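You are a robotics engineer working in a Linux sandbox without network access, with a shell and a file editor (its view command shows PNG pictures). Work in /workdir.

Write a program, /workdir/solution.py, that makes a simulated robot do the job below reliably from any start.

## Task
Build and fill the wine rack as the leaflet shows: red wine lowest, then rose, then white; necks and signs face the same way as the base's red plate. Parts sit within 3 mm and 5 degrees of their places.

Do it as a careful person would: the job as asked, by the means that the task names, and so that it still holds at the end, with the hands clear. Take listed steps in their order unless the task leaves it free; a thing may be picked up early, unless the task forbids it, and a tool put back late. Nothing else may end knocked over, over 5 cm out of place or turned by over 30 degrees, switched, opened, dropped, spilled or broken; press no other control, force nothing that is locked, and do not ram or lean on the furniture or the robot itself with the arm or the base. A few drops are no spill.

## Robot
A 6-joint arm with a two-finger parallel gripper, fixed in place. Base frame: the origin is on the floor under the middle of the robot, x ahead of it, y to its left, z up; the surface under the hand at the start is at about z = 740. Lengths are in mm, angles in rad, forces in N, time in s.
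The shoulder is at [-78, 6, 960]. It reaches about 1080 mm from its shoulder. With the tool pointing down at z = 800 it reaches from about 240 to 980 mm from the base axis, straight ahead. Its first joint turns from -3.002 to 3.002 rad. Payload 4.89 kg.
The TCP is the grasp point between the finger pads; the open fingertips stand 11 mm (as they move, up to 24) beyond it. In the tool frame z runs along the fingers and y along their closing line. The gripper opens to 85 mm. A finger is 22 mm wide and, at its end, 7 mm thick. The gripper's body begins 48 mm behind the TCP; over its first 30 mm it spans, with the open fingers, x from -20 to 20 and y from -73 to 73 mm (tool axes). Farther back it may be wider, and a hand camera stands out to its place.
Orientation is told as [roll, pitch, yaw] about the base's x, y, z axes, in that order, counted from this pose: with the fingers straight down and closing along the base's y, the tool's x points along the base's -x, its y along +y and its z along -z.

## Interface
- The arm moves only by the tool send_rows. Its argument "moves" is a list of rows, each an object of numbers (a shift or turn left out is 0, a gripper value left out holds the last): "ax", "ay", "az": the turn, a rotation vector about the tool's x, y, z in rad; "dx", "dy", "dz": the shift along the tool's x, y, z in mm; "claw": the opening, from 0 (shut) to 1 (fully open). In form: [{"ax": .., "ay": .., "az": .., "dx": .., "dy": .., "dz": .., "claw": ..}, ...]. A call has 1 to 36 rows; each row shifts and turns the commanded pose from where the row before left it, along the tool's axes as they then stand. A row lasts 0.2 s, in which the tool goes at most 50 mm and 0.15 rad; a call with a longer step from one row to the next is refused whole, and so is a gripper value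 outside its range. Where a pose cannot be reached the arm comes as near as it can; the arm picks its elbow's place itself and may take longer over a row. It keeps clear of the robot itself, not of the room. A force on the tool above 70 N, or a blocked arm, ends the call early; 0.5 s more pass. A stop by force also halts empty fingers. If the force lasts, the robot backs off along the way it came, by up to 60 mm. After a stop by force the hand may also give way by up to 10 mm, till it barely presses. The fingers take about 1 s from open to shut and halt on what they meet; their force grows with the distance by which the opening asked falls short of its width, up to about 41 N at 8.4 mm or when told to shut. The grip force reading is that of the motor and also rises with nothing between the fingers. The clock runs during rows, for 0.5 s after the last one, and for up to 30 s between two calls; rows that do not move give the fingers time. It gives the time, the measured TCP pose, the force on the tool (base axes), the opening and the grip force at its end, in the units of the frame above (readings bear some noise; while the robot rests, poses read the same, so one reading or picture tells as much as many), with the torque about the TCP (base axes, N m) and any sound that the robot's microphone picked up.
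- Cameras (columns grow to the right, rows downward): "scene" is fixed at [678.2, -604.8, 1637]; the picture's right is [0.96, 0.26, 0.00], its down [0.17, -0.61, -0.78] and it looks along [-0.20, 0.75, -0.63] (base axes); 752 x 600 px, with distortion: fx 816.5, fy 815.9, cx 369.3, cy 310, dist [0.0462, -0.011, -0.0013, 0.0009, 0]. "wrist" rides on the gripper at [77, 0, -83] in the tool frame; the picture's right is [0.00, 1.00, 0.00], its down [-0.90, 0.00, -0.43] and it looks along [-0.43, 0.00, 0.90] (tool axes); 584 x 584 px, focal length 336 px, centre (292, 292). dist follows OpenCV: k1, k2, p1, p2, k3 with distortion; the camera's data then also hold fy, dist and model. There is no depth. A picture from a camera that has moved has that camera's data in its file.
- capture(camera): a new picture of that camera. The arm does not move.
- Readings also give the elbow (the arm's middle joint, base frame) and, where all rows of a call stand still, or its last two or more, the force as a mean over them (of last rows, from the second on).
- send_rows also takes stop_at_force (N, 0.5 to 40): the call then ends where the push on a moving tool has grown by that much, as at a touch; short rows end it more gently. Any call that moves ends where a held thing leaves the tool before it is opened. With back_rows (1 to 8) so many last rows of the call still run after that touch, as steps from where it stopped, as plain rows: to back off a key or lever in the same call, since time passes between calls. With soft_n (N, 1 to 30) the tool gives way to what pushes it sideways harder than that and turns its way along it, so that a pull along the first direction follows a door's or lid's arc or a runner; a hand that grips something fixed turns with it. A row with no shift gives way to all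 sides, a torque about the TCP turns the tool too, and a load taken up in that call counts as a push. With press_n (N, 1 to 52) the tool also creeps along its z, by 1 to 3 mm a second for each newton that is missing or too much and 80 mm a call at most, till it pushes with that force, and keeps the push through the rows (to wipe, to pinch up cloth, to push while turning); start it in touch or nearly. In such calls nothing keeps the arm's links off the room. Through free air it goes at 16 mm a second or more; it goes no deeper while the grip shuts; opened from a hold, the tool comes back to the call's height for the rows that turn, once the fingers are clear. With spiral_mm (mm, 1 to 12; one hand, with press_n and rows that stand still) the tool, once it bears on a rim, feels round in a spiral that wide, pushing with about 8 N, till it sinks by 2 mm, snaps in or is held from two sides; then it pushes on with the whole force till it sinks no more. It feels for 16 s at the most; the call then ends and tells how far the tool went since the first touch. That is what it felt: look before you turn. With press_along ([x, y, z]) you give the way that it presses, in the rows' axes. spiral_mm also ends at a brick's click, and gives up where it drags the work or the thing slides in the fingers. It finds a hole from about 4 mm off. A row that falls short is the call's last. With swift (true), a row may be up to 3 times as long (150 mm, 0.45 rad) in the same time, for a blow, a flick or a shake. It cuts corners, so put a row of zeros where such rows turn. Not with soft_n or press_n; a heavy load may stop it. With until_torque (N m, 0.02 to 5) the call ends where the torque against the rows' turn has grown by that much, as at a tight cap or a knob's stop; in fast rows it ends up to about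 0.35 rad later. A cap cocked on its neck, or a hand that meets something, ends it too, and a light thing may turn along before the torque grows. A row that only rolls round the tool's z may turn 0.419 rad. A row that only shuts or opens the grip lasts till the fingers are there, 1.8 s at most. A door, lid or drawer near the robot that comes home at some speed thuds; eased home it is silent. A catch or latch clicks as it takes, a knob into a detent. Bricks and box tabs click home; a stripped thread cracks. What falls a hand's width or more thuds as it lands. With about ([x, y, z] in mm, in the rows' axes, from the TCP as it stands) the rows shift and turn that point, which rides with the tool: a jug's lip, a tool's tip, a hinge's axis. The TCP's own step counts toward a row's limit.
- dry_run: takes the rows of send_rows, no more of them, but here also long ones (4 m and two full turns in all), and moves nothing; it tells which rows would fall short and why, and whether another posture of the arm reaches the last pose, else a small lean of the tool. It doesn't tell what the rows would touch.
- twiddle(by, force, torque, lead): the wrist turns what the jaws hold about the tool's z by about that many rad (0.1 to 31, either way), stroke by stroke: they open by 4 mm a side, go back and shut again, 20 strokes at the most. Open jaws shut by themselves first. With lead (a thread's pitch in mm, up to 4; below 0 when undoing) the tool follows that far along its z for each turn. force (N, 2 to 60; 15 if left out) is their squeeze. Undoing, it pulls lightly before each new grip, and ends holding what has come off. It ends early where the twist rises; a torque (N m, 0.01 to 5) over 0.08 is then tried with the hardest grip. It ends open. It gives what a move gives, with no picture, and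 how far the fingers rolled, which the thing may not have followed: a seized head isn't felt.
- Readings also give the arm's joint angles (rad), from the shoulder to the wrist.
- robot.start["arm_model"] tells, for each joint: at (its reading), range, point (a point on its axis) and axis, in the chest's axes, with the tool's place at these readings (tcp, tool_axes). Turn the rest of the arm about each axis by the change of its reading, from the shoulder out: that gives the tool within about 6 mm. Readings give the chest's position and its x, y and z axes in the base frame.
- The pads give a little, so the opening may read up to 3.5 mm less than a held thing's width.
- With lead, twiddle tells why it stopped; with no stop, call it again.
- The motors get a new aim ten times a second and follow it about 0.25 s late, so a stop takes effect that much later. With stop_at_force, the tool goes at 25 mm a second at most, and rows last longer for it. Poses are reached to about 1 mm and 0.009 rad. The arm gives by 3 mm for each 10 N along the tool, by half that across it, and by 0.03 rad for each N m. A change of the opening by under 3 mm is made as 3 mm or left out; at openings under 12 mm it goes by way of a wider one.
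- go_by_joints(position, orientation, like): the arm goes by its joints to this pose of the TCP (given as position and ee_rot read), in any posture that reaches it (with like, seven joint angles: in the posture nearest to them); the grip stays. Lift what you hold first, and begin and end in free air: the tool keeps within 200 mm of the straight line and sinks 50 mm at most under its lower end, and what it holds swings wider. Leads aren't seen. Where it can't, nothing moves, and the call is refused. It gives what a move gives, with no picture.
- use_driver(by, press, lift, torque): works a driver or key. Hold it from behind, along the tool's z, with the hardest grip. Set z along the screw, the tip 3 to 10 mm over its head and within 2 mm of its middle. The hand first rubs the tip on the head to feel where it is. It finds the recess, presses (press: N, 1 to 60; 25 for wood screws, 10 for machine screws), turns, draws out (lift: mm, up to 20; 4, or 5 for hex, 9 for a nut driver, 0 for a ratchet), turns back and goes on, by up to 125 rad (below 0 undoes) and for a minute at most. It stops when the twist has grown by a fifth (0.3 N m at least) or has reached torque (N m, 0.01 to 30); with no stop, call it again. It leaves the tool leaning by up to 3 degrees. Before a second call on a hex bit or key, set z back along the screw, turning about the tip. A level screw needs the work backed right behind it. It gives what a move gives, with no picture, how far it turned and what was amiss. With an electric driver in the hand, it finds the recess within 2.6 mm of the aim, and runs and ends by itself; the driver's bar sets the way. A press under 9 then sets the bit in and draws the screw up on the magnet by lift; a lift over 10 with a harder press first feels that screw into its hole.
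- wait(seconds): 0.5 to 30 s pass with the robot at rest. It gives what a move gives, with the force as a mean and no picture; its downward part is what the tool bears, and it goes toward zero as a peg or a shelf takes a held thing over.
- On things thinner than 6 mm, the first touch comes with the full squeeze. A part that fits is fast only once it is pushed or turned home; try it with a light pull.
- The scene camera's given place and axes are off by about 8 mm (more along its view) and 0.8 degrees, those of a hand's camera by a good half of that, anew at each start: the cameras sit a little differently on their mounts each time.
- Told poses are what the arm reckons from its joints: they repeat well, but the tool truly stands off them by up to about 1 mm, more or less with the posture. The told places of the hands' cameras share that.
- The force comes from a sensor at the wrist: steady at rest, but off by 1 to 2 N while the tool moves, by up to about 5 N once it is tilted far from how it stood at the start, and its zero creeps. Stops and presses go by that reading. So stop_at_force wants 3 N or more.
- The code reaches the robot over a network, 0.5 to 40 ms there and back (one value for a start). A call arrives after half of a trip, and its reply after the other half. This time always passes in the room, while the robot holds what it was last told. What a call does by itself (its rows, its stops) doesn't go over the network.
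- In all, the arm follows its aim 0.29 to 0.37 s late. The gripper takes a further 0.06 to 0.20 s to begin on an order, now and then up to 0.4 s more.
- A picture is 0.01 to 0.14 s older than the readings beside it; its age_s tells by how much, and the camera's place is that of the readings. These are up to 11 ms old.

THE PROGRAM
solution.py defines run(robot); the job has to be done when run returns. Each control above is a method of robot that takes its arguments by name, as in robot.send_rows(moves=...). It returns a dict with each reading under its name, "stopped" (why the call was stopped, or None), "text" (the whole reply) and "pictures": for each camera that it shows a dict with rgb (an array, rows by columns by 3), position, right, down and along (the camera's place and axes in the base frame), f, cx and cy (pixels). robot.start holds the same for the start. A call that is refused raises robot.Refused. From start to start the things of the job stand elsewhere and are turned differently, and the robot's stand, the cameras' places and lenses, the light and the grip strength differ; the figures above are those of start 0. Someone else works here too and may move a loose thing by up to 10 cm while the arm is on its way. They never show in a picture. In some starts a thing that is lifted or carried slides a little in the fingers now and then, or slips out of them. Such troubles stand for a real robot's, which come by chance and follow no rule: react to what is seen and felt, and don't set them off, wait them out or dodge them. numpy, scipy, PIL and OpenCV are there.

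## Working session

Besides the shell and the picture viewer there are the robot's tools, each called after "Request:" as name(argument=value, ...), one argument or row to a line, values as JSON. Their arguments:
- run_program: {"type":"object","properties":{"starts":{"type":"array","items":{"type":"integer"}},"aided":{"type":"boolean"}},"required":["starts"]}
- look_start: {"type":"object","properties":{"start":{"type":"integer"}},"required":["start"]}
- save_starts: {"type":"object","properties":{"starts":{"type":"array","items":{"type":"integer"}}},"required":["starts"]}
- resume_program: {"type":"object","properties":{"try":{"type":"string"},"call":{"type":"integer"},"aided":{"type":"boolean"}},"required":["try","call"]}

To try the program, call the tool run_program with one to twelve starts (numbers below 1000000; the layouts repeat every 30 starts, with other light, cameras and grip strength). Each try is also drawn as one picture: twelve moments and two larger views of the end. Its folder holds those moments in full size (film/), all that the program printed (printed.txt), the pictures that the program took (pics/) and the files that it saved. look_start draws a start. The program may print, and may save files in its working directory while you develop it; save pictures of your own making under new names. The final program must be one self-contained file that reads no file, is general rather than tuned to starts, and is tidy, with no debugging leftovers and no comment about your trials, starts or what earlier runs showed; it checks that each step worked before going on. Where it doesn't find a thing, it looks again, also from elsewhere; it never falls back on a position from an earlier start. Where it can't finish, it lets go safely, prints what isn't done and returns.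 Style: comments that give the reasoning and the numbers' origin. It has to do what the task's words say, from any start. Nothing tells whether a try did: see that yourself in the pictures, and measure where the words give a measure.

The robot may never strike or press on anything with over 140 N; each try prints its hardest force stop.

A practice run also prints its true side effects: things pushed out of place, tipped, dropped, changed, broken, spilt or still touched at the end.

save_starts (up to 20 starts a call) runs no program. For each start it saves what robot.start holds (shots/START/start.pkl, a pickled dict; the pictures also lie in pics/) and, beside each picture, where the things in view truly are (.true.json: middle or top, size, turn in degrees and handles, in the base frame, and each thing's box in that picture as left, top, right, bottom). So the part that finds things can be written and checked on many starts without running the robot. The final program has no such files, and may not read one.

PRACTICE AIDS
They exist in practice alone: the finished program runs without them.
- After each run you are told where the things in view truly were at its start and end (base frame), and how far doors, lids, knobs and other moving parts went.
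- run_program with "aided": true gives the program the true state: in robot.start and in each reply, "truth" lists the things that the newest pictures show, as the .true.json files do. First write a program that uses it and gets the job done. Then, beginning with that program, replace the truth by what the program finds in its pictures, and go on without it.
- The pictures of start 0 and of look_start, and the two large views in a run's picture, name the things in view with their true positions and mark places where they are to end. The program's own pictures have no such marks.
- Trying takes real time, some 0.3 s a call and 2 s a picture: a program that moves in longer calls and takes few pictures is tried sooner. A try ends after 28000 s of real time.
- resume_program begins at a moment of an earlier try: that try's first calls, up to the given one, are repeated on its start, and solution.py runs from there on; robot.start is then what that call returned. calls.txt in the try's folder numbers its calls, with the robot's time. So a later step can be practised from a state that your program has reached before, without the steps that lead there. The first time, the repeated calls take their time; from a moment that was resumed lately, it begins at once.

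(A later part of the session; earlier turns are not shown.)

View /workdir/v/a.png

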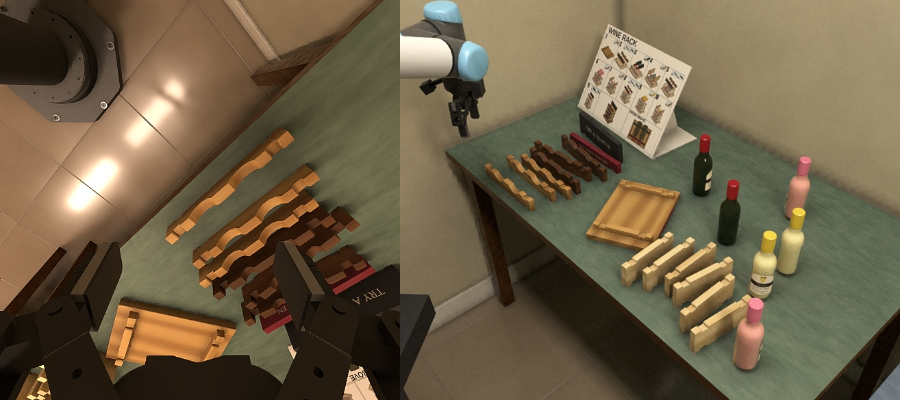

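```bash
cd /workdir && wc -l src/*.py && cat src/00_head.py src/10_kin.py src/20_parts.py
```

```text
    86 src/00_head.py
    63 src/10_kin.py
   194 src/20_parts.py
   153 src/30_view.py
   165 src/40_fit.py
   252 src/50_find.py
   190 src/55_hunt.py
   104 src/60_arm.py
   140 src/70_space.py
   255 src/80_look.py
   462 src/85_plan.py
   237 src/90_job.py
  2301 total
"""Build the wine rack of the leaflet and fill it.

Each of the three levels takes an oak rail (back), a dark rail (front, over the
red plate), two bottles (necks to the front) and two side boards; the two signs
go on top. The notches leave 0.6 mm of play and have 2 mm chamfers, so every
part is measured with the hand camera by fitting its edges: on the table, in
the fingers, and once more in the rack. Lengths are in mm, angles in rad.
"""
import collections
import functools
import itertools

import cv2
import numpy as np
from scipy.optimize import least_squares
from scipy.spatial.transform import Rotation

# ---------------------------------------------------------------- geometry

EX, EY, EZ = np.eye(3)


def turn(vector):
    return cv2.Rodrigues(np.asarray(vector, float))[0]


def turn_of(matrix):
    return Rotation.from_matrix(matrix).as_rotvec()


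def turn_onto(a, b):
    """The least turn that takes one unit vector to another."""
    axis = np.cross(a, b) if a @ b > -0.9999 else EX
    return turn(unit(axis) * np.arccos(np.clip(a @ b, -1, 1)))


def frame(place=(0, 0, 0), axes=np.eye(3)):
    """A pose as a 4 x 4 matrix."""
    pose = np.eye(4)
    pose[:3, :3], pose[:3, 3] = axes, place
    return pose


def level_frame(x, y, z, yaw):
    return frame((x, y, z), turn(EZ * yaw))


def inverse(pose):
    return frame(-pose[:3, :3].T @ pose[:3, 3], pose[:3, :3].T)


def apply(pose, points):
    return np.asarray(points, float) @ pose[:3, :3].T + pose[:3, 3]


def shifted(pose, by):
    return frame(pose[:3, 3] + by, pose[:3, :3])


def blend(a, b, share):
    """The pose that lies this share of the way from a to b."""
    twist = turn_of(a[:3, :3].T @ b[:3, :3])
    return frame(a[:3, 3] + share * (b[:3, 3] - a[:3, 3]), a[:3, :3] @ turn(share * twist))


def gap(a, b):
    """Distance and angle between two poses."""
    return norm(b[:3, 3] - a[:3, 3]), norm(turn_of(a[:3, :3].T @ b[:3, :3]))


def yaw_of(pose):
    return np.arctan2(pose[1, 0], pose[0, 0])


def wrap(angle, period=2 * np.pi):
    return (angle + period / 2) % period - period / 2


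def norm(v):
    return np.sqrt(np.einsum("...i,...i", v, v))


def unit(v):
    return v / np.maximum(norm(v), 1e-9)[..., None]


# ---------------------------------------------------------------- the arm's kinematics

DOWN = np.diag([-1.0, 1.0, -1.0])  # the tool's axes at ee_rot = 0
# Link sizes as robot.start["arm_model"] gives them: the first joint's axis at
# shoulder height, upper arm, forearm, the wrist's two offsets, wrist to TCP.
HUB = np.array([60.0, 0.0, 960.0])
UPPER_ARM, FOREARM, WRIST_ASIDE, WRIST_AHEAD, HAND_LENGTH = 425.0, 392.0, 134.0, 100.0, 242.0
# The joints' ranges, less a margin; the elbow keeps off full stretch and the
# fifth joint off zero, where the arm would swing wildly for a small step.
JOINT_LOW = np.array([-2.9, -1.6, 0.15, -1.1, 0.35, -3.02])
JOINT_HIGH = np.array([2.9, 1.9, 2.7, 4.6, 2.8, 3.02])


def arm_points(q):
    """The tool's pose, and elbow, forearm's end and both wrist centres."""
    out = np.array([np.cos(q[0]), np.sin(q[0]), 0.0])
    aside = np.array([-out[1], out[0], 0.0])
    elbow = HUB + UPPER_ARM * (np.sin(q[1]) * out + np.cos(q[1]) * EZ)
    end = elbow + FOREARM * (np.sin(q[1] + q[2]) * out + np.cos(q[1] + q[2]) * EZ)
    pitch = q[1] + q[2] - q[3]
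    first = end + WRIST_ASIDE * aside
    second = first + WRIST_AHEAD * (np.cos(pitch) * out - np.sin(pitch) * EZ)
    axes = (turn(EZ * q[0]) @ turn(EY * pitch) @ turn(EX * (np.pi / 2 - q[4]))
            @ turn(-EZ * q[5]) @ DOWN)
    return frame(second + HAND_LENGTH * axes[:, 2], axes), elbow, end, first, second


def joints_for(pose):
    """The joint angles for a tool pose in the start's posture, or None."""
    axes = pose[:3, :3]
    wrist = pose[:3, 3] - HAND_LENGTH * axes[:, 2] - HUB
    radius = np.hypot(wrist[0], wrist[1])
    if radius < WRIST_ASIDE + 80:  # nearer, the hand would meet the arm's foot
        return None
    q0 = np.arctan2(wrist[1], wrist[0]) - np.arcsin(WRIST_ASIDE / radius)
    out = np.array([np.cos(q0), np.sin(q0), 0.0])
    ahead = unit(np.cross(axes[:, 2], [-out[1], out[0], 0.0]))
    pitch = np.arctan2(-ahead[2], ahead @ out)
    end = wrist - WRIST_AHEAD * ahead
    a, b = end @ out, end[2]
    bend = (a * a + b * b - UPPER_ARM ** 2 - FOREARM ** 2) / (2 * UPPER_ARM * FOREARM)
    if abs(bend) > 1:
        return None
    q2 = np.arccos(bend)
    q1 = np.arctan2(a, b) - np.arctan2(FOREARM * np.sin(q2), UPPER_ARM + FOREARM * bend)
    q3 = wrap(q1 + q2 - pitch - 1.8) + 1.8
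    rest = (turn(EZ * q0) @ turn(EY * pitch)).T @ axes @ DOWN
    q = np.array([q0, q1, q2, q3, np.pi / 2 - np.arctan2(-rest[1, 2], rest[2, 2]),
                  np.arctan2(rest[0, 1], rest[0, 0])])
    return q if np.all((q > JOINT_LOW) & (q < JOINT_HIGH)) else None


def strain(q):
    """A cost for joints near the ends of their ranges, where a small correction may be out of reach."""
    spare = np.minimum(q - JOINT_LOW, JOINT_HIGH - q)
    return np.maximum(1 - spare / 0.22, 0).sum() * 3 if spare.min() > 0.03 else np.inf


def bearing(point):
    """Direction of a point as seen from the arm's first axis."""
    return np.arctan2(point[1] - HUB[1], point[0] - HUB[0])


# ---------------------------------------------------------------- the parts

# Sizes were measured in rectified side views. A part's origin is the middle of
# its underside; x runs along it, y through its thickness and z up.
THICK = 16.0
NOTCH_HALF, NOTCH_DEEP, CHAMFER = 8.6, 6.0, 2.0
BOARD_X, RAIL_Y, CRADLE_X = 92.0, 55.0, 40.0  # where boards, rails and bottles lie in the rack
BOTTLE_R, CAP_R, BOTTLE_LENGTH, CAP_FROM = 26.0, 14.0, 188.0, 146.4
BOTTLE_SIDE = np.array([(0, 22), (1.2, 24.6), (5, BOTTLE_R), (105, BOTTLE_R), (114, 24.8), (120, 22.3), (131, 14.6),
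                        (137, 13.6), (CAP_FROM - 0.1, 13), (CAP_FROM, 13.7), (153, CAP_R), (186.5, CAP_R),
                        (187.5, 12.4)])  # height and radius


def notch(x, mouth, floor):
    """Outline of a chamfered notch, from left to right."""
    lead = mouth + np.sign(floor - mouth) * CHAMFER
    half = [(NOTCH_HALF + CHAMFER, mouth), (NOTCH_HALF + 1e-3, lead), (NOTCH_HALF, floor)]
    return [(x - d, z) for d, z in half] + [(x + d, z) for d, z in half[::-1]]


def cradle(radius, floor, mouth):
    """Outline of a round cradle, from left to right."""
    angles = np.linspace(-1, 1, 7) * np.arccos(1 - (mouth - floor) / radius)
    return list(zip(CRADLE_X + radius * np.sin(angles), floor + radius * (1 - np.cos(angles))))


def mirrored(half):
    return np.array([(-x, z) for x, z in half[::-1]] + half, float)


class Prism:
    """A slab cut to an upper and a lower outline (each given for x > 0)."""

    def __init__(self, upper, lower, thick=THICK, pose=np.eye(4)):
        self.upper, self.lower, self.pose = mirrored(upper), mirrored(lower), pose
        self.low = np.array([self.lower[0, 0], -thick / 2, self.lower[:, 1].min()])
        self.high = np.array([self.lower[-1, 0], thick / 2, self.upper[:, 1].max()])
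        ring = np.vstack([self.lower, self.upper[::-1]])
        ring = np.c_[ring[:, 0], np.zeros(len(ring)), ring[:, 1]]
        after = np.roll(ring, -1, 0)
        outward = unit(np.cross(EY, after - ring))
        edges = []  # each as two ends and the normals of its two faces
        for a, b, face, before in zip(ring, after, outward, np.roll(outward, 1, 0)):
            side = EY * thick / 2
            edges += [(a + side, b + side, face, EY), (a - side, b - side, face, -EY)]
            if face @ before < 0.8:  # a flatter crease does not show
                edges.append((a - side, a + side, face, before))
        self.edges = np.array(edges) @ pose[:3, :3].T
        self.edges[:, :2] += pose[:3, 3]

    def hides(self, eye, points, grown):
        """Which of the points lie behind this slab (all in the part's axes)."""
        into = inverse(self.pose)
        eye, way = apply(into, eye), apply(into, points) - apply(into, eye)
        way[np.abs(way) < 1e-9] = 1e-9
        cuts = np.array([(self.low - grown - eye) / way, (self.high + grown - eye) / way])
        enter, leave = np.maximum(cuts.min(0).max(1), 0), np.minimum(cuts.max(0).min(1), 1)
        hidden = enter < leave
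        steps = enter[hidden, None] + (leave - enter)[hidden, None] * np.linspace(0, 1, 16)
        x = eye[0] + steps * way[hidden, :1]
        z = eye[2] + steps * way[hidden, 2:]
        under = np.minimum(np.interp(x - grown, *self.upper.T), np.interp(x + grown, *self.upper.T))
        over = np.maximum(np.interp(x - grown, *self.lower.T), np.interp(x + grown, *self.lower.T))
        hidden[hidden] = ((z < under + grown) & (z > over - grown)).any(1)
        return hidden


def bar(half, height, notch_x, top):
    return [Prism(top + [(half, height)], notch(notch_x, 0, NOTCH_DEEP) + [(half, 0)])]


PLATE = 18.0  # the base's plate, without its two cleats
LEAN = np.radians(30.8)
PRISMS = {
    "oak rail": bar(118, 36, BOARD_X, cradle(27.0, 22, 36) + notch(BOARD_X, 36, 30)),
    "dark rail": bar(118, 44, BOARD_X, cradle(14.6, 34, 44) + notch(BOARD_X, 44, 30)),
    "side board": bar(81, 66, RAIL_Y, notch(RAIL_Y, 66, 60)),
    "red sign": bar(118, 34, BOARD_X, []),
    "black sign": bar(118, 72, BOARD_X, []),
    "base": [Prism([(125, PLATE)], [(125, 0)], 180)] + [
        Prism(notch(RAIL_Y, 36, 30) + [(81, 36)], [(81, PLATE)], pose=level_frame(x, 0, 0, np.pi / 2))
        for x in (-BOARD_X, BOARD_X)],
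    # The leaflet's face leans back from its lower edge, which is 6 mm over the table; it faces its -y.
    "leaflet": [Prism([(212, 300)], [(212, 0)], 0.1, frame(6 * EZ, turn(-EX * LEAN)))],
}
WINES = ("red wine", "rose wine", "white wine")


class Thing:
    """A part of the job, with the pose in which it was last seen."""

    def __init__(self, kind, pose):
        self.kind, self.pose = kind, pose
        self.is_bottle = kind in WINES
        self.faced = True  # whether the model's front is known to be the thing's
        self.level = True  # whether it rests squarely on the table, on whichever side
        self.moves = 0  # how often it was picked up
        self.misfits = 0  # how often it was found to sit badly in the rack
        if self.is_bottle:
            self.low = np.array([-BOTTLE_R, -BOTTLE_R, 0])
            self.high = np.array([BOTTLE_R, BOTTLE_R, BOTTLE_LENGTH])
        elif kind == "leaflet":  # with the foot behind it
            self.low, self.high = np.array([-212.0, 0, 0]), np.array([212.0, 210, 265])
        else:
            self.low, self.high = PRISMS[kind][0].low, PRISMS[kind][0].high.copy()
            self.high[2] = PRISMS[kind][-1].high[2]

    @property
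    def middle(self):
        return apply(self.pose, (self.low + self.high) / 2)

    @property
    def upright(self):
        return self.pose[2, 2] > 0.7

    def corners(self):
        return apply(self.pose, list(itertools.product(*zip(self.low, self.high))))

    def resting(self, up):
        """Its pose over the origin of a table, with this direction of its own pointing up."""
        axes = turn_onto(up, EZ)
        height = BOTTLE_R if self.is_bottle and abs(up[2]) < 0.5 else np.abs(up) @ (self.high - self.low) / 2
        return frame(height * EZ - axes @ (self.low + self.high) / 2, axes)

    def distance(self, points):
        """How far the points are outside of it (notches and cradles count as filled); below zero inside."""
        p = apply(inverse(self.pose), points)
        if self.is_bottle:
            beyond = [np.stack([norm(p[..., :2]) - np.interp(p[..., 2], *BOTTLE_SIDE.T),
                                np.abs(p[..., 2] - BOTTLE_LENGTH / 2) - BOTTLE_LENGTH / 2], -1)]
        elif self.kind == "leaflet":
            beyond = [np.maximum(self.low - p, p - self.high)]
            beyond[0][..., 1] = np.maximum(p[..., 1] - self.high[1], p @ [0, -np.cos(LEAN), np.sin(LEAN)] - 3)
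        else:
            local = [(prism, apply(inverse(prism.pose), p)) for prism in PRISMS[self.kind]]
            beyond = [np.maximum(prism.low - q, q - prism.high) for prism, q in local]
        return np.min([norm(np.maximum(out, 0)) + np.minimum(out.max(-1), 0) for out in beyond], 0)

    def hides(self, eye, points, grown):
        """Which points the thing, grown by so much, hides from the eye."""
        way = unit(points - eye)
        along = way @ (self.middle - eye)
        near = norm(self.middle - eye - way * along[:, None]) < norm(self.high - self.low) / 2 + 5
        hidden = np.zeros(len(points), bool)
        if not near.any():
            return hidden
        if self.is_bottle:
            reach = np.minimum(along[near, None] + np.linspace(-100, 100, 41), norm(points[near] - eye)[:, None])
            hidden[near] = (self.distance(eye + way[near, None] * reach[..., None]) < grown).any(1)
        else:
            into = inverse(self.pose)
            for prism in PRISMS[self.kind]:
                hidden[near] |= prism.hides(apply(into, eye), apply(into, points[near]), grown)
        return hidden

    def outline(self, eye, pitch):
        """Points on the edges that face the eye, `pitch` rad apart, and their directions."""
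        eye = apply(inverse(self.pose), eye)
        if self.is_bottle:
            ends = bottle_edges(eye)
        else:
            edges = np.vstack([prism.edges for prism in PRISMS[self.kind]])
            facing = np.einsum("ijk,ik->ij", edges[:, 2:], eye - edges[:, 0]) > 0
            ends = edges[facing.any(1), :2]
        span = ends[:, 1] - ends[:, 0]
        length = np.cumsum(norm(unit(ends[:, 1] - eye) - unit(ends[:, 0] - eye)) / pitch)
        count = np.diff(np.round(length), prepend=0).astype(int)
        edge = np.repeat(np.arange(len(ends)), count)
        share = (np.arange(len(edge)) - (np.cumsum(count) - count)[edge] + 0.5) / count[edge]
        points = ends[edge, 0] + span[edge] * share[:, None]
        return apply(self.pose, points), unit(span[edge]) @ self.pose[:3, :3].T


def bottle_edges(eye):
    """The bottle's contour and the cap's lower rim, as short lines in the bottle's axes.

    Each cone of the profile turns away from the eye at some angle round the
    axis; the contour runs along it there, and along the rims from cone to cone.
    """
    toward, far = np.arctan2(eye[1], eye[0]), max(np.hypot(eye[0], eye[1]), 1e-3)
    z, radius = BOTTLE_SIDE.T
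    cosine = (radius[:-1] + np.diff(radius) / np.diff(z) * (eye[2] - z[:-1])) / far
    angle = np.arccos(np.clip(np.r_[eye[2] - z[0], cosine * 1e-6, z[-1] - eye[2]] * 1e6, -1, 1))
    lines = [((k, angle[k + 1]), (k + 1, angle[k + 1])) for k in np.flatnonzero(np.abs(cosine) < 1)]
    for k in range(len(z)):
        if z[k] == CAP_FROM or not 125 < z[k] < 150:  # the neck is hollow, so its rims make no contour
            first, last = (0, np.pi) if z[k] == CAP_FROM else angle[k:k + 2]
            arc = np.linspace(first, last, int(abs(last - first) / 0.3) + 2)
            lines += [((k, a), (k, b)) for a, b in zip(arc, arc[1:])]
    lines = np.array(lines)
    index, angle = np.tile(lines[..., 0].astype(int), (2, 1)), toward + np.vstack([lines[..., 1], -lines[..., 1]])
    return np.dstack([radius[index] * np.cos(angle), radius[index] * np.sin(angle), z[index]])
```

```bash
cd /workdir && cat src/30_view.py src/40_fit.py
```

```text
# ---------------------------------------------------------------- the hand and its camera

# The camera's pose in the tool frame, as the pictures' data give it.
MOUNT = frame((77.95, -0.7, -82.77), np.array([(0, 1, 0), (-0.9027, 0, -0.4303), (-0.4303, 0, 0.9027)]).T)
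MOUNT[:3, :3] = turn(turn_of(MOUNT[:3, :3]))
MOUNT_SPREAD = np.array([4.0] * 3 + [0.007] * 3)  # the task: a good half of 8 mm and 0.8 degrees
MAX_OPENING = 85.0


def fingertip(opening):
    """How far the tips stand beyond the TCP: they swing on links 57.5 mm long."""
    return np.sqrt(57.5 ** 2 - (opening / 2 - 5.5) ** 2) - 33.0


def hand_boxes(opening):
    """The gripper as boxes (low and high corner in the tool frame), from side views of it."""
    tip, w = fingertip(opening), opening / 2
    finger = [((-11, w, tip - 20), (11, w + 8, tip)),  # the pad
              ((-11, w, tip - 38), (11, w + 12, tip - 20)),
              ((-14, w + 1, tip - 50), (14, w + 22, tip - 38)),  # the knuckle
              ((-14, w + 14, tip - 62), (14, w + 33, tip - 43))]
    for share in np.linspace(0, 1, 5):  # the inner and the outer link, each as a chain of boxes
        y, z = (1 - share) * (w + 8) + share * 14, (1 - share) * (tip - 46) - share * 66
        finger.append(((-20, y - 7, z - 7), (20, y + 7, z + 6)))
        y, z = (1 - share) * (w + 25) + share * (w / 2 + 44), (1 - share) * (tip - 55) - share * 88
        finger.append(((-14, y - 9, z - 7), (14, y + 8, z + 7)))
    other = [((a[0], -b[1], a[2]), (b[0], -a[1], b[2])) for a, b in finger]
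    body = [((-20, -24, -60), (20, 24, -48)), ((-20, -42, -100), (20, 42, -60)),  # the palm
            ((-58, -17, -130), (-28, 17, -80))]  # a box opposite the camera
    return np.array(finger + other + body, float)


class View:
    """A picture of the hand camera, with what is needed to measure in it."""

    def __init__(self, picture, opening, lens):
        self.lens = lens
        self.rgb = np.ascontiguousarray(picture["rgb"], np.uint8)
        self.smooth = cv2.GaussianBlur(self.rgb.astype(np.float32), (0, 0), 0.8)
        self.f, self.centre = picture["f"], np.array([picture["cx"], picture["cy"]]) - 0.5
        axes = np.array([picture["right"], picture["down"], picture["along"]]).T
        self.told = frame(picture["position"], turn(turn_of(axes)))
        self.tool = self.told @ inverse(MOUNT)
        self.sway = np.eye(4)  # this one posture's share of the arm's error
        self.opening = opening
        self.mask_hand()

    @property
    def pose(self):
        return self.told @ self.lens.offset @ self.sway

    @property
    def eye(self):
        return self.pose[:3, 3]

    def mask_hand(self):
        """Marks the pixels that the gripper leaves free."""
        self.free = np.pad(np.ones(np.subtract(self.smooth.shape[:2], 4), np.uint8), 2)
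        pad = self.lens.doubt
        for low, high in hand_boxes(self.opening):
            self.mask(apply(self.tool, list(itertools.product(*zip(low - pad, high + pad)))))

    def mask(self, points):
        """Takes the convex body with these corners out of the free pixels."""
        local = apply(inverse(self.pose), points)
        pixels = local[:, :2] / np.maximum(local[:, 2:], 5) * self.f + self.centre
        cv2.fillConvexPoly(self.free, cv2.convexHull(pixels.round().astype(np.int32)), 0)

    def pixels(self, points):
        local = apply(inverse(self.pose), points)
        ahead = local[..., 2:] > 10
        return np.where(ahead, local[..., :2] / np.maximum(local[..., 2:], 10) * self.f + self.centre, -1e4)

    def rays(self, pixels):
        flat = (np.asarray(pixels, float) - self.centre) / self.f
        return np.concatenate([flat, np.ones(flat.shape[:-1] + (1,))], -1) @ self.pose[:3, :3].T

    def on_plane(self, pixels, z):
        rays = self.rays(pixels)
        return self.eye + rays * ((z - self.eye[2]) / np.minimum(rays[..., 2], -1e-3))[..., None]

    def sample(self, image, pixels):
        """The image's values at these pixels; 0 outside of it."""
        if not pixels.size:
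            return np.zeros(pixels.shape[:-1] + image.shape[2:], image.dtype)
        grid = pixels.reshape(len(pixels), -1, 2).astype(np.float32)
        return cv2.remap(image, grid, None, cv2.INTER_LINEAR).reshape(pixels.shape[:-1] + image.shape[2:])

    def sees(self, points, blockers=(), grown=1.5):
        """Which points lie in the picture, behind neither the hand nor these things."""
        seen = self.sample(self.free, self.pixels(points)) > 0
        for thing in blockers:
            if seen.any():
                seen[seen] = ~thing.hides(self.eye, points[seen], grown)
        return seen


class Lens:
    """What is known about how the camera truly sits on its mount."""

    def __init__(self):
        self.offset = np.eye(4)
        self.doubt = 9.0  # mm by which the hand may show beside its expected place


def twist_frame(twist):
    return frame(twist[:3], turn(twist[3:]))


def calibrate_by_features(lens, views):
    """First estimate of the mount: rays to the same feature must meet.

    The pictures are taken with the hand turned to different sides, which sets
    the mount's error apart from the features' unknown places.
    """
    sift = cv2.SIFT_create(contrastThreshold=0.015)
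    found = [sift.detectAndCompute(cv2.cvtColor(v.rgb, cv2.COLOR_RGB2GRAY), v.free)
             for v in views]
    pairs = []
    for i, j in itertools.combinations(range(len(views)), 2):
        if norm(views[i].eye - views[j].eye) > 400 or min(len(found[i][0]), len(found[j][0])) < 2:
            continue
        for best, second in cv2.BFMatcher().knnMatch(found[i][1], found[j][1], k=2):
            if best.distance < 0.75 * second.distance:
                pairs.append((i, j, *found[i][0][best.queryIdx].pt, *found[j][0][best.trainIdx].pt))
    if len(pairs) < 30:
        return
    pairs = np.array(pairs)
    told = np.array([v.told for v in views])
    sights = [(told[pairs[:, k].astype(int)],
               unit(np.c_[(pairs[:, 2 + 2 * k:4 + 2 * k] - views[0].centre) / views[0].f, np.ones(len(pairs))]))
              for k in (0, 1)]

    def misses(twist):
        """By how many pixels each pair of rays misses, and how far away they pass."""
        (a, u), (b, v) = [((p @ twist_frame(twist))[:, :3, 3],
                           np.einsum("nij,nj->ni", (p @ twist_frame(twist))[:, :3, :3], ray)) for p, ray in sights]
        across = np.cross(u, v)
        depth = np.sum(np.cross(b - a, v) * across, 1) / np.maximum(norm(across) ** 2, 1e-9)
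        return np.sum((b - a) * unit(across), 1) / np.maximum(depth, 100) * views[0].f, depth

    twist = np.zeros(6)
    for scale in (4.0, 1.5, 0.7):
        miss, depth = misses(twist)
        good = (np.abs(miss) < 5 * scale) & (depth > 200) & (depth < 1600)

        def costs(t):  # a false match counts little more than a poor one; the task's spread holds the rest
            return np.r_[np.arctan(misses(t)[0][good] / scale), 2 * t / MOUNT_SPREAD]

        twist = least_squares(costs, twist, x_scale=MOUNT_SPREAD).x
    lens.offset = twist_frame(twist)


# ---------------------------------------------------------------- fitting edges

STEP = 0.5  # pixels between the samples across an edge
# How far a pose may be expected to lie off, as a shift and a turn in level axes.
ON_TABLE = np.array([20, 20, 1e-3, 1e-6, 1e-6, 0.2])
IN_PLACE = np.array([3, 3, 3, 0.03, 0.03, 0.03])
CRADLED = np.array([3, 3, 1e-3, 1e-6, 1e-6, 0.03])  # a bottle's contour tells its height poorly
SWAY = np.array([0.3] * 3 + [0.001] * 3)  # the told poses' error, from posture to posture


class Trace:
    """The picture's contrast across a thing's expected edges."""

    def __init__(self, view, thing, others, reach):
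        self.view, self.thing = view, thing
        points, along = thing.outline(view.eye, 4 / view.f)
        seen = view.sees(points, [t for t in others if t is not thing], 0.5)
        points, along = points[seen], along[seen]
        seen = ~thing.hides(view.eye, points + 1.5 * unit(view.eye - points), -0.3)
        points, along = points[seen], along[seen]
        self.points, self.along = points, along
        self.pixels = pixels = view.pixels(points)
        tangent = unit(view.pixels(points + along) - pixels)
        self.normal = normal = tangent[:, ::-1] * [1, -1]
        # Pixels across the edge for each mm that its point moves.
        depth = (points - view.eye) @ view.pose[:3, 2]
        slant = np.sum(normal * (pixels - view.centre), 1) / view.f
        self.pull = np.c_[normal, -slant] @ view.pose[:3, :3].T * (view.f / depth)[:, None]
        # Two edges under 3 pixels apart blur into each other.
        apart = pixels[None] - pixels[:, None]
        aside = np.abs(np.einsum("ijk,ik->ij", apart, normal))
        beside = np.abs(np.einsum("ijk,ik->ij", apart, tangent)) < 2.5
        self.clean = ~(beside & (aside > 0.5) & (aside < 2.8) & (np.abs(tangent @ tangent.T) > 0.8)).any(1)
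        half = int(reach / STEP) + 1
        self.offsets = np.arange(-half, half + 1) * STEP
        wide = np.arange(-half - 1, half + 2) * STEP
        line = pixels[:, None] + normal[:, None] * wide[:, None]
        colours = sum(view.sample(view.smooth, line + k * tangent[:, None]) for k in (-1.2, 0, 1.2)) / 3
        self.slope = norm(colours[:, 2:] - colours[:, :-2]) * (view.sample(view.free, line[:, 1:-1]) > 0)
        # Contrast counts relative to the brightness, and levels off, so that dark parts count as well.
        floor = 1.5 + 0.035 * norm(colours[:, 1:-1])
        self.contrast = self.slope ** 2 / (self.slope ** 2 + floor ** 2)

    def lever(self, origin):
        """Pixels across each edge for a shift and a turn about the origin."""
        return np.c_[self.pull, np.cross(self.points - origin, self.pull)]

    def peaks(self, width):
        """Where the edges truly are (pixels off), and how much each one counts."""
        slope = self.slope
        top = (slope[:, 1:-1] >= slope[:, :-2]) & (slope[:, 1:-1] > slope[:, 2:])
        merit = top * np.sqrt(slope[:, 1:-1]) * np.exp(-0.5 * (self.offsets[1:-1] / width) ** 2)
        rows, best = np.arange(len(slope)), merit.argmax(1) + 1
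        a, b, c = slope[rows, best - 1], slope[rows, best], slope[rows, best + 1]
        offset = self.offsets[best] + STEP * 0.5 * (a - c) / np.minimum(a - 2 * b + c, -1e-6)
        found = top[rows, best - 1] & (a > 0) & (c > 0)
        return np.where(found, offset, 0), found * self.contrast[rows, best]


def moved(pose, twist, origin):
    """The pose after a turn about the origin and a shift, both in base axes."""
    axes = turn(twist[3:])
    return frame(origin + twist[:3] + axes @ (pose[:3, 3] - origin), axes @ pose[:3, :3])


def snap(group, views, others, ranges, axes):
    """Moves a rigid group to where its edges have the most contrast.

    `ranges` maps up to three of the six freedoms (in `axes`) to how far each is
    searched. All edges move together, so a neighbouring edge can't lead astray.
    """
    origin = np.mean([t.middle for t in group], 0)
    near = min(norm(v.eye - origin) for v in views)
    span = sum(r * (1 if k < 3 else 120) for k, r in ranges.items())
    traces = [Trace(v, t, others, min(span * v.f / near, 45) + 2) for v in views for t in group]
    traces = [t for t in traces if len(t.points)]
    if not traces:
        return
    pixel = near / views[0].f  # mm
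    grids = [np.linspace(-r, r, 2 * int(np.clip(r * (1 if k < 3 else 100) / pixel / 1.2, 1, 12)) + 1)
             for k, r in ranges.items()]
    tries = np.zeros((np.prod([len(g) for g in grids]), 6), np.float32)
    tries[:, list(ranges)] = list(itertools.product(*grids))
    tries = tries @ np.kron(np.eye(2), axes.T).astype(np.float32)
    score = np.zeros(len(tries))
    for trace in traces:
        worth = cv2.GaussianBlur((trace.contrast * trace.slope ** 0.25).astype(np.float32), (7, 1), 1.2)
        column = trace.lever(origin).astype(np.float32) @ tries.T / STEP + len(trace.offsets) // 2
        column = np.clip(column + 0.5, 0, len(trace.offsets) - 1).astype(np.int32)
        score += np.take_along_axis(worth, column, 1).sum(0)
    for thing in group:
        thing.pose = moved(thing.pose, tries[score.argmax()].astype(float), origin)


def refine(groups, views, others, spread, axes=np.eye(3), lens=None, widths=(2.5, 1.5, 1.0)):
    """Least-squares fit of rigid groups of things to their edges in the views.

    `spread` holds each group to its present pose, along `axes`. With `lens`, the
    camera's mount and each view's own small error are fitted as well.
    """
    count = len(groups) + (1 + len(views) if lens else 0)
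    into = np.kron(np.eye(2), axes)
    stiffness = np.zeros((6 * count, 6 * count))
    total = np.zeros((count, 6))
    for k in range(count):
        block = (into @ np.diag(spread ** -2.0) @ into.T if k < len(groups)
                 else np.diag((MOUNT_SPREAD if k == len(groups) else SWAY) ** -2.0))
        stiffness[6 * k:6 * k + 6, 6 * k:6 * k + 6] = block
    if lens:
        total[len(groups)] = np.r_[lens.offset[:3, 3], turn_of(lens.offset[:3, :3])]
    for width in widths:
        origins = [np.mean([t.middle for t in group], 0) for group in groups]
        terms = []
        for (g, group), (v, view) in itertools.product(enumerate(groups), enumerate(views)):
            for thing in group:
                trace = Trace(view, thing, others, 2 * width + 1)
                if len(trace.points) < 3:
                    continue
                offset, weight = trace.peaks(width)
                lever, blocks = trace.lever(origins[g]), [g]
                if lens:
                    camera = -trace.lever(view.eye) @ np.kron(np.eye(2), view.pose[:3, :3])
                    lever, blocks = np.c_[lever, camera, camera], [g, len(groups), len(groups) + 1 + v]
                index = (6 * np.array(blocks)[:, None] + np.arange(6)).ravel()
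                terms.append((index, lever, offset, weight * np.where(trace.clean, 1, 0.05)))
        step = np.zeros(6 * count)
        for scale in np.array([1, 0.5, 0.3, 0.3]) * width:  # outliers lose their weight step by step
            left, right = stiffness.copy(), -stiffness @ total.ravel()
            for index, lever, offset, weight in terms:
                weight = weight / (1 + ((offset - lever @ step[index]) / scale) ** 2) ** 2
                left[np.ix_(index, index)] += lever.T @ (lever * weight[:, None])
                right[index] += lever.T @ (weight * offset)
            step = np.linalg.solve(left, right)
        step = step.reshape(count, 6)
        total += step
        for group, twist, origin in zip(groups, step, origins):
            for thing in group:
                thing.pose = moved(thing.pose, twist, origin)
        if lens:
            lens.offset = twist_frame(total[len(groups)])
            for view, twist in zip(views, total[len(groups) + 1:]):
                view.sway = twist_frame(twist)


def support(thing, views, others):
    """The share of a thing's edges that show where expected, and how many were checked.

    Lengthwise and crosswise edges count half each: a part that has moved along
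    itself still has its long edges in place.
    """
    hits, lengthwise = [], []
    for view in views:
        trace = Trace(view, thing, others, 3)
        if len(trace.points):
            offset, weight = trace.peaks(1.0)
            allowed = np.maximum(0.9, 0.6 * norm(trace.pull))
            hits.append(((np.abs(offset) < allowed) & (weight > 0.3))[trace.clean])
            lengthwise.append((np.abs(trace.along @ thing.pose[:3, 2 if thing.is_bottle else 0]) > 0.5)[trace.clean])
    if not hits:
        return 0.0, 0
    hits, lengthwise = np.concatenate(hits), np.concatenate(lengthwise)
    shares = [hits[pick].mean() for pick in (lengthwise, ~lengthwise) if pick.sum() >= 3]
    return (float(np.mean(shares)) if shares else 0.0), len(hits)
```

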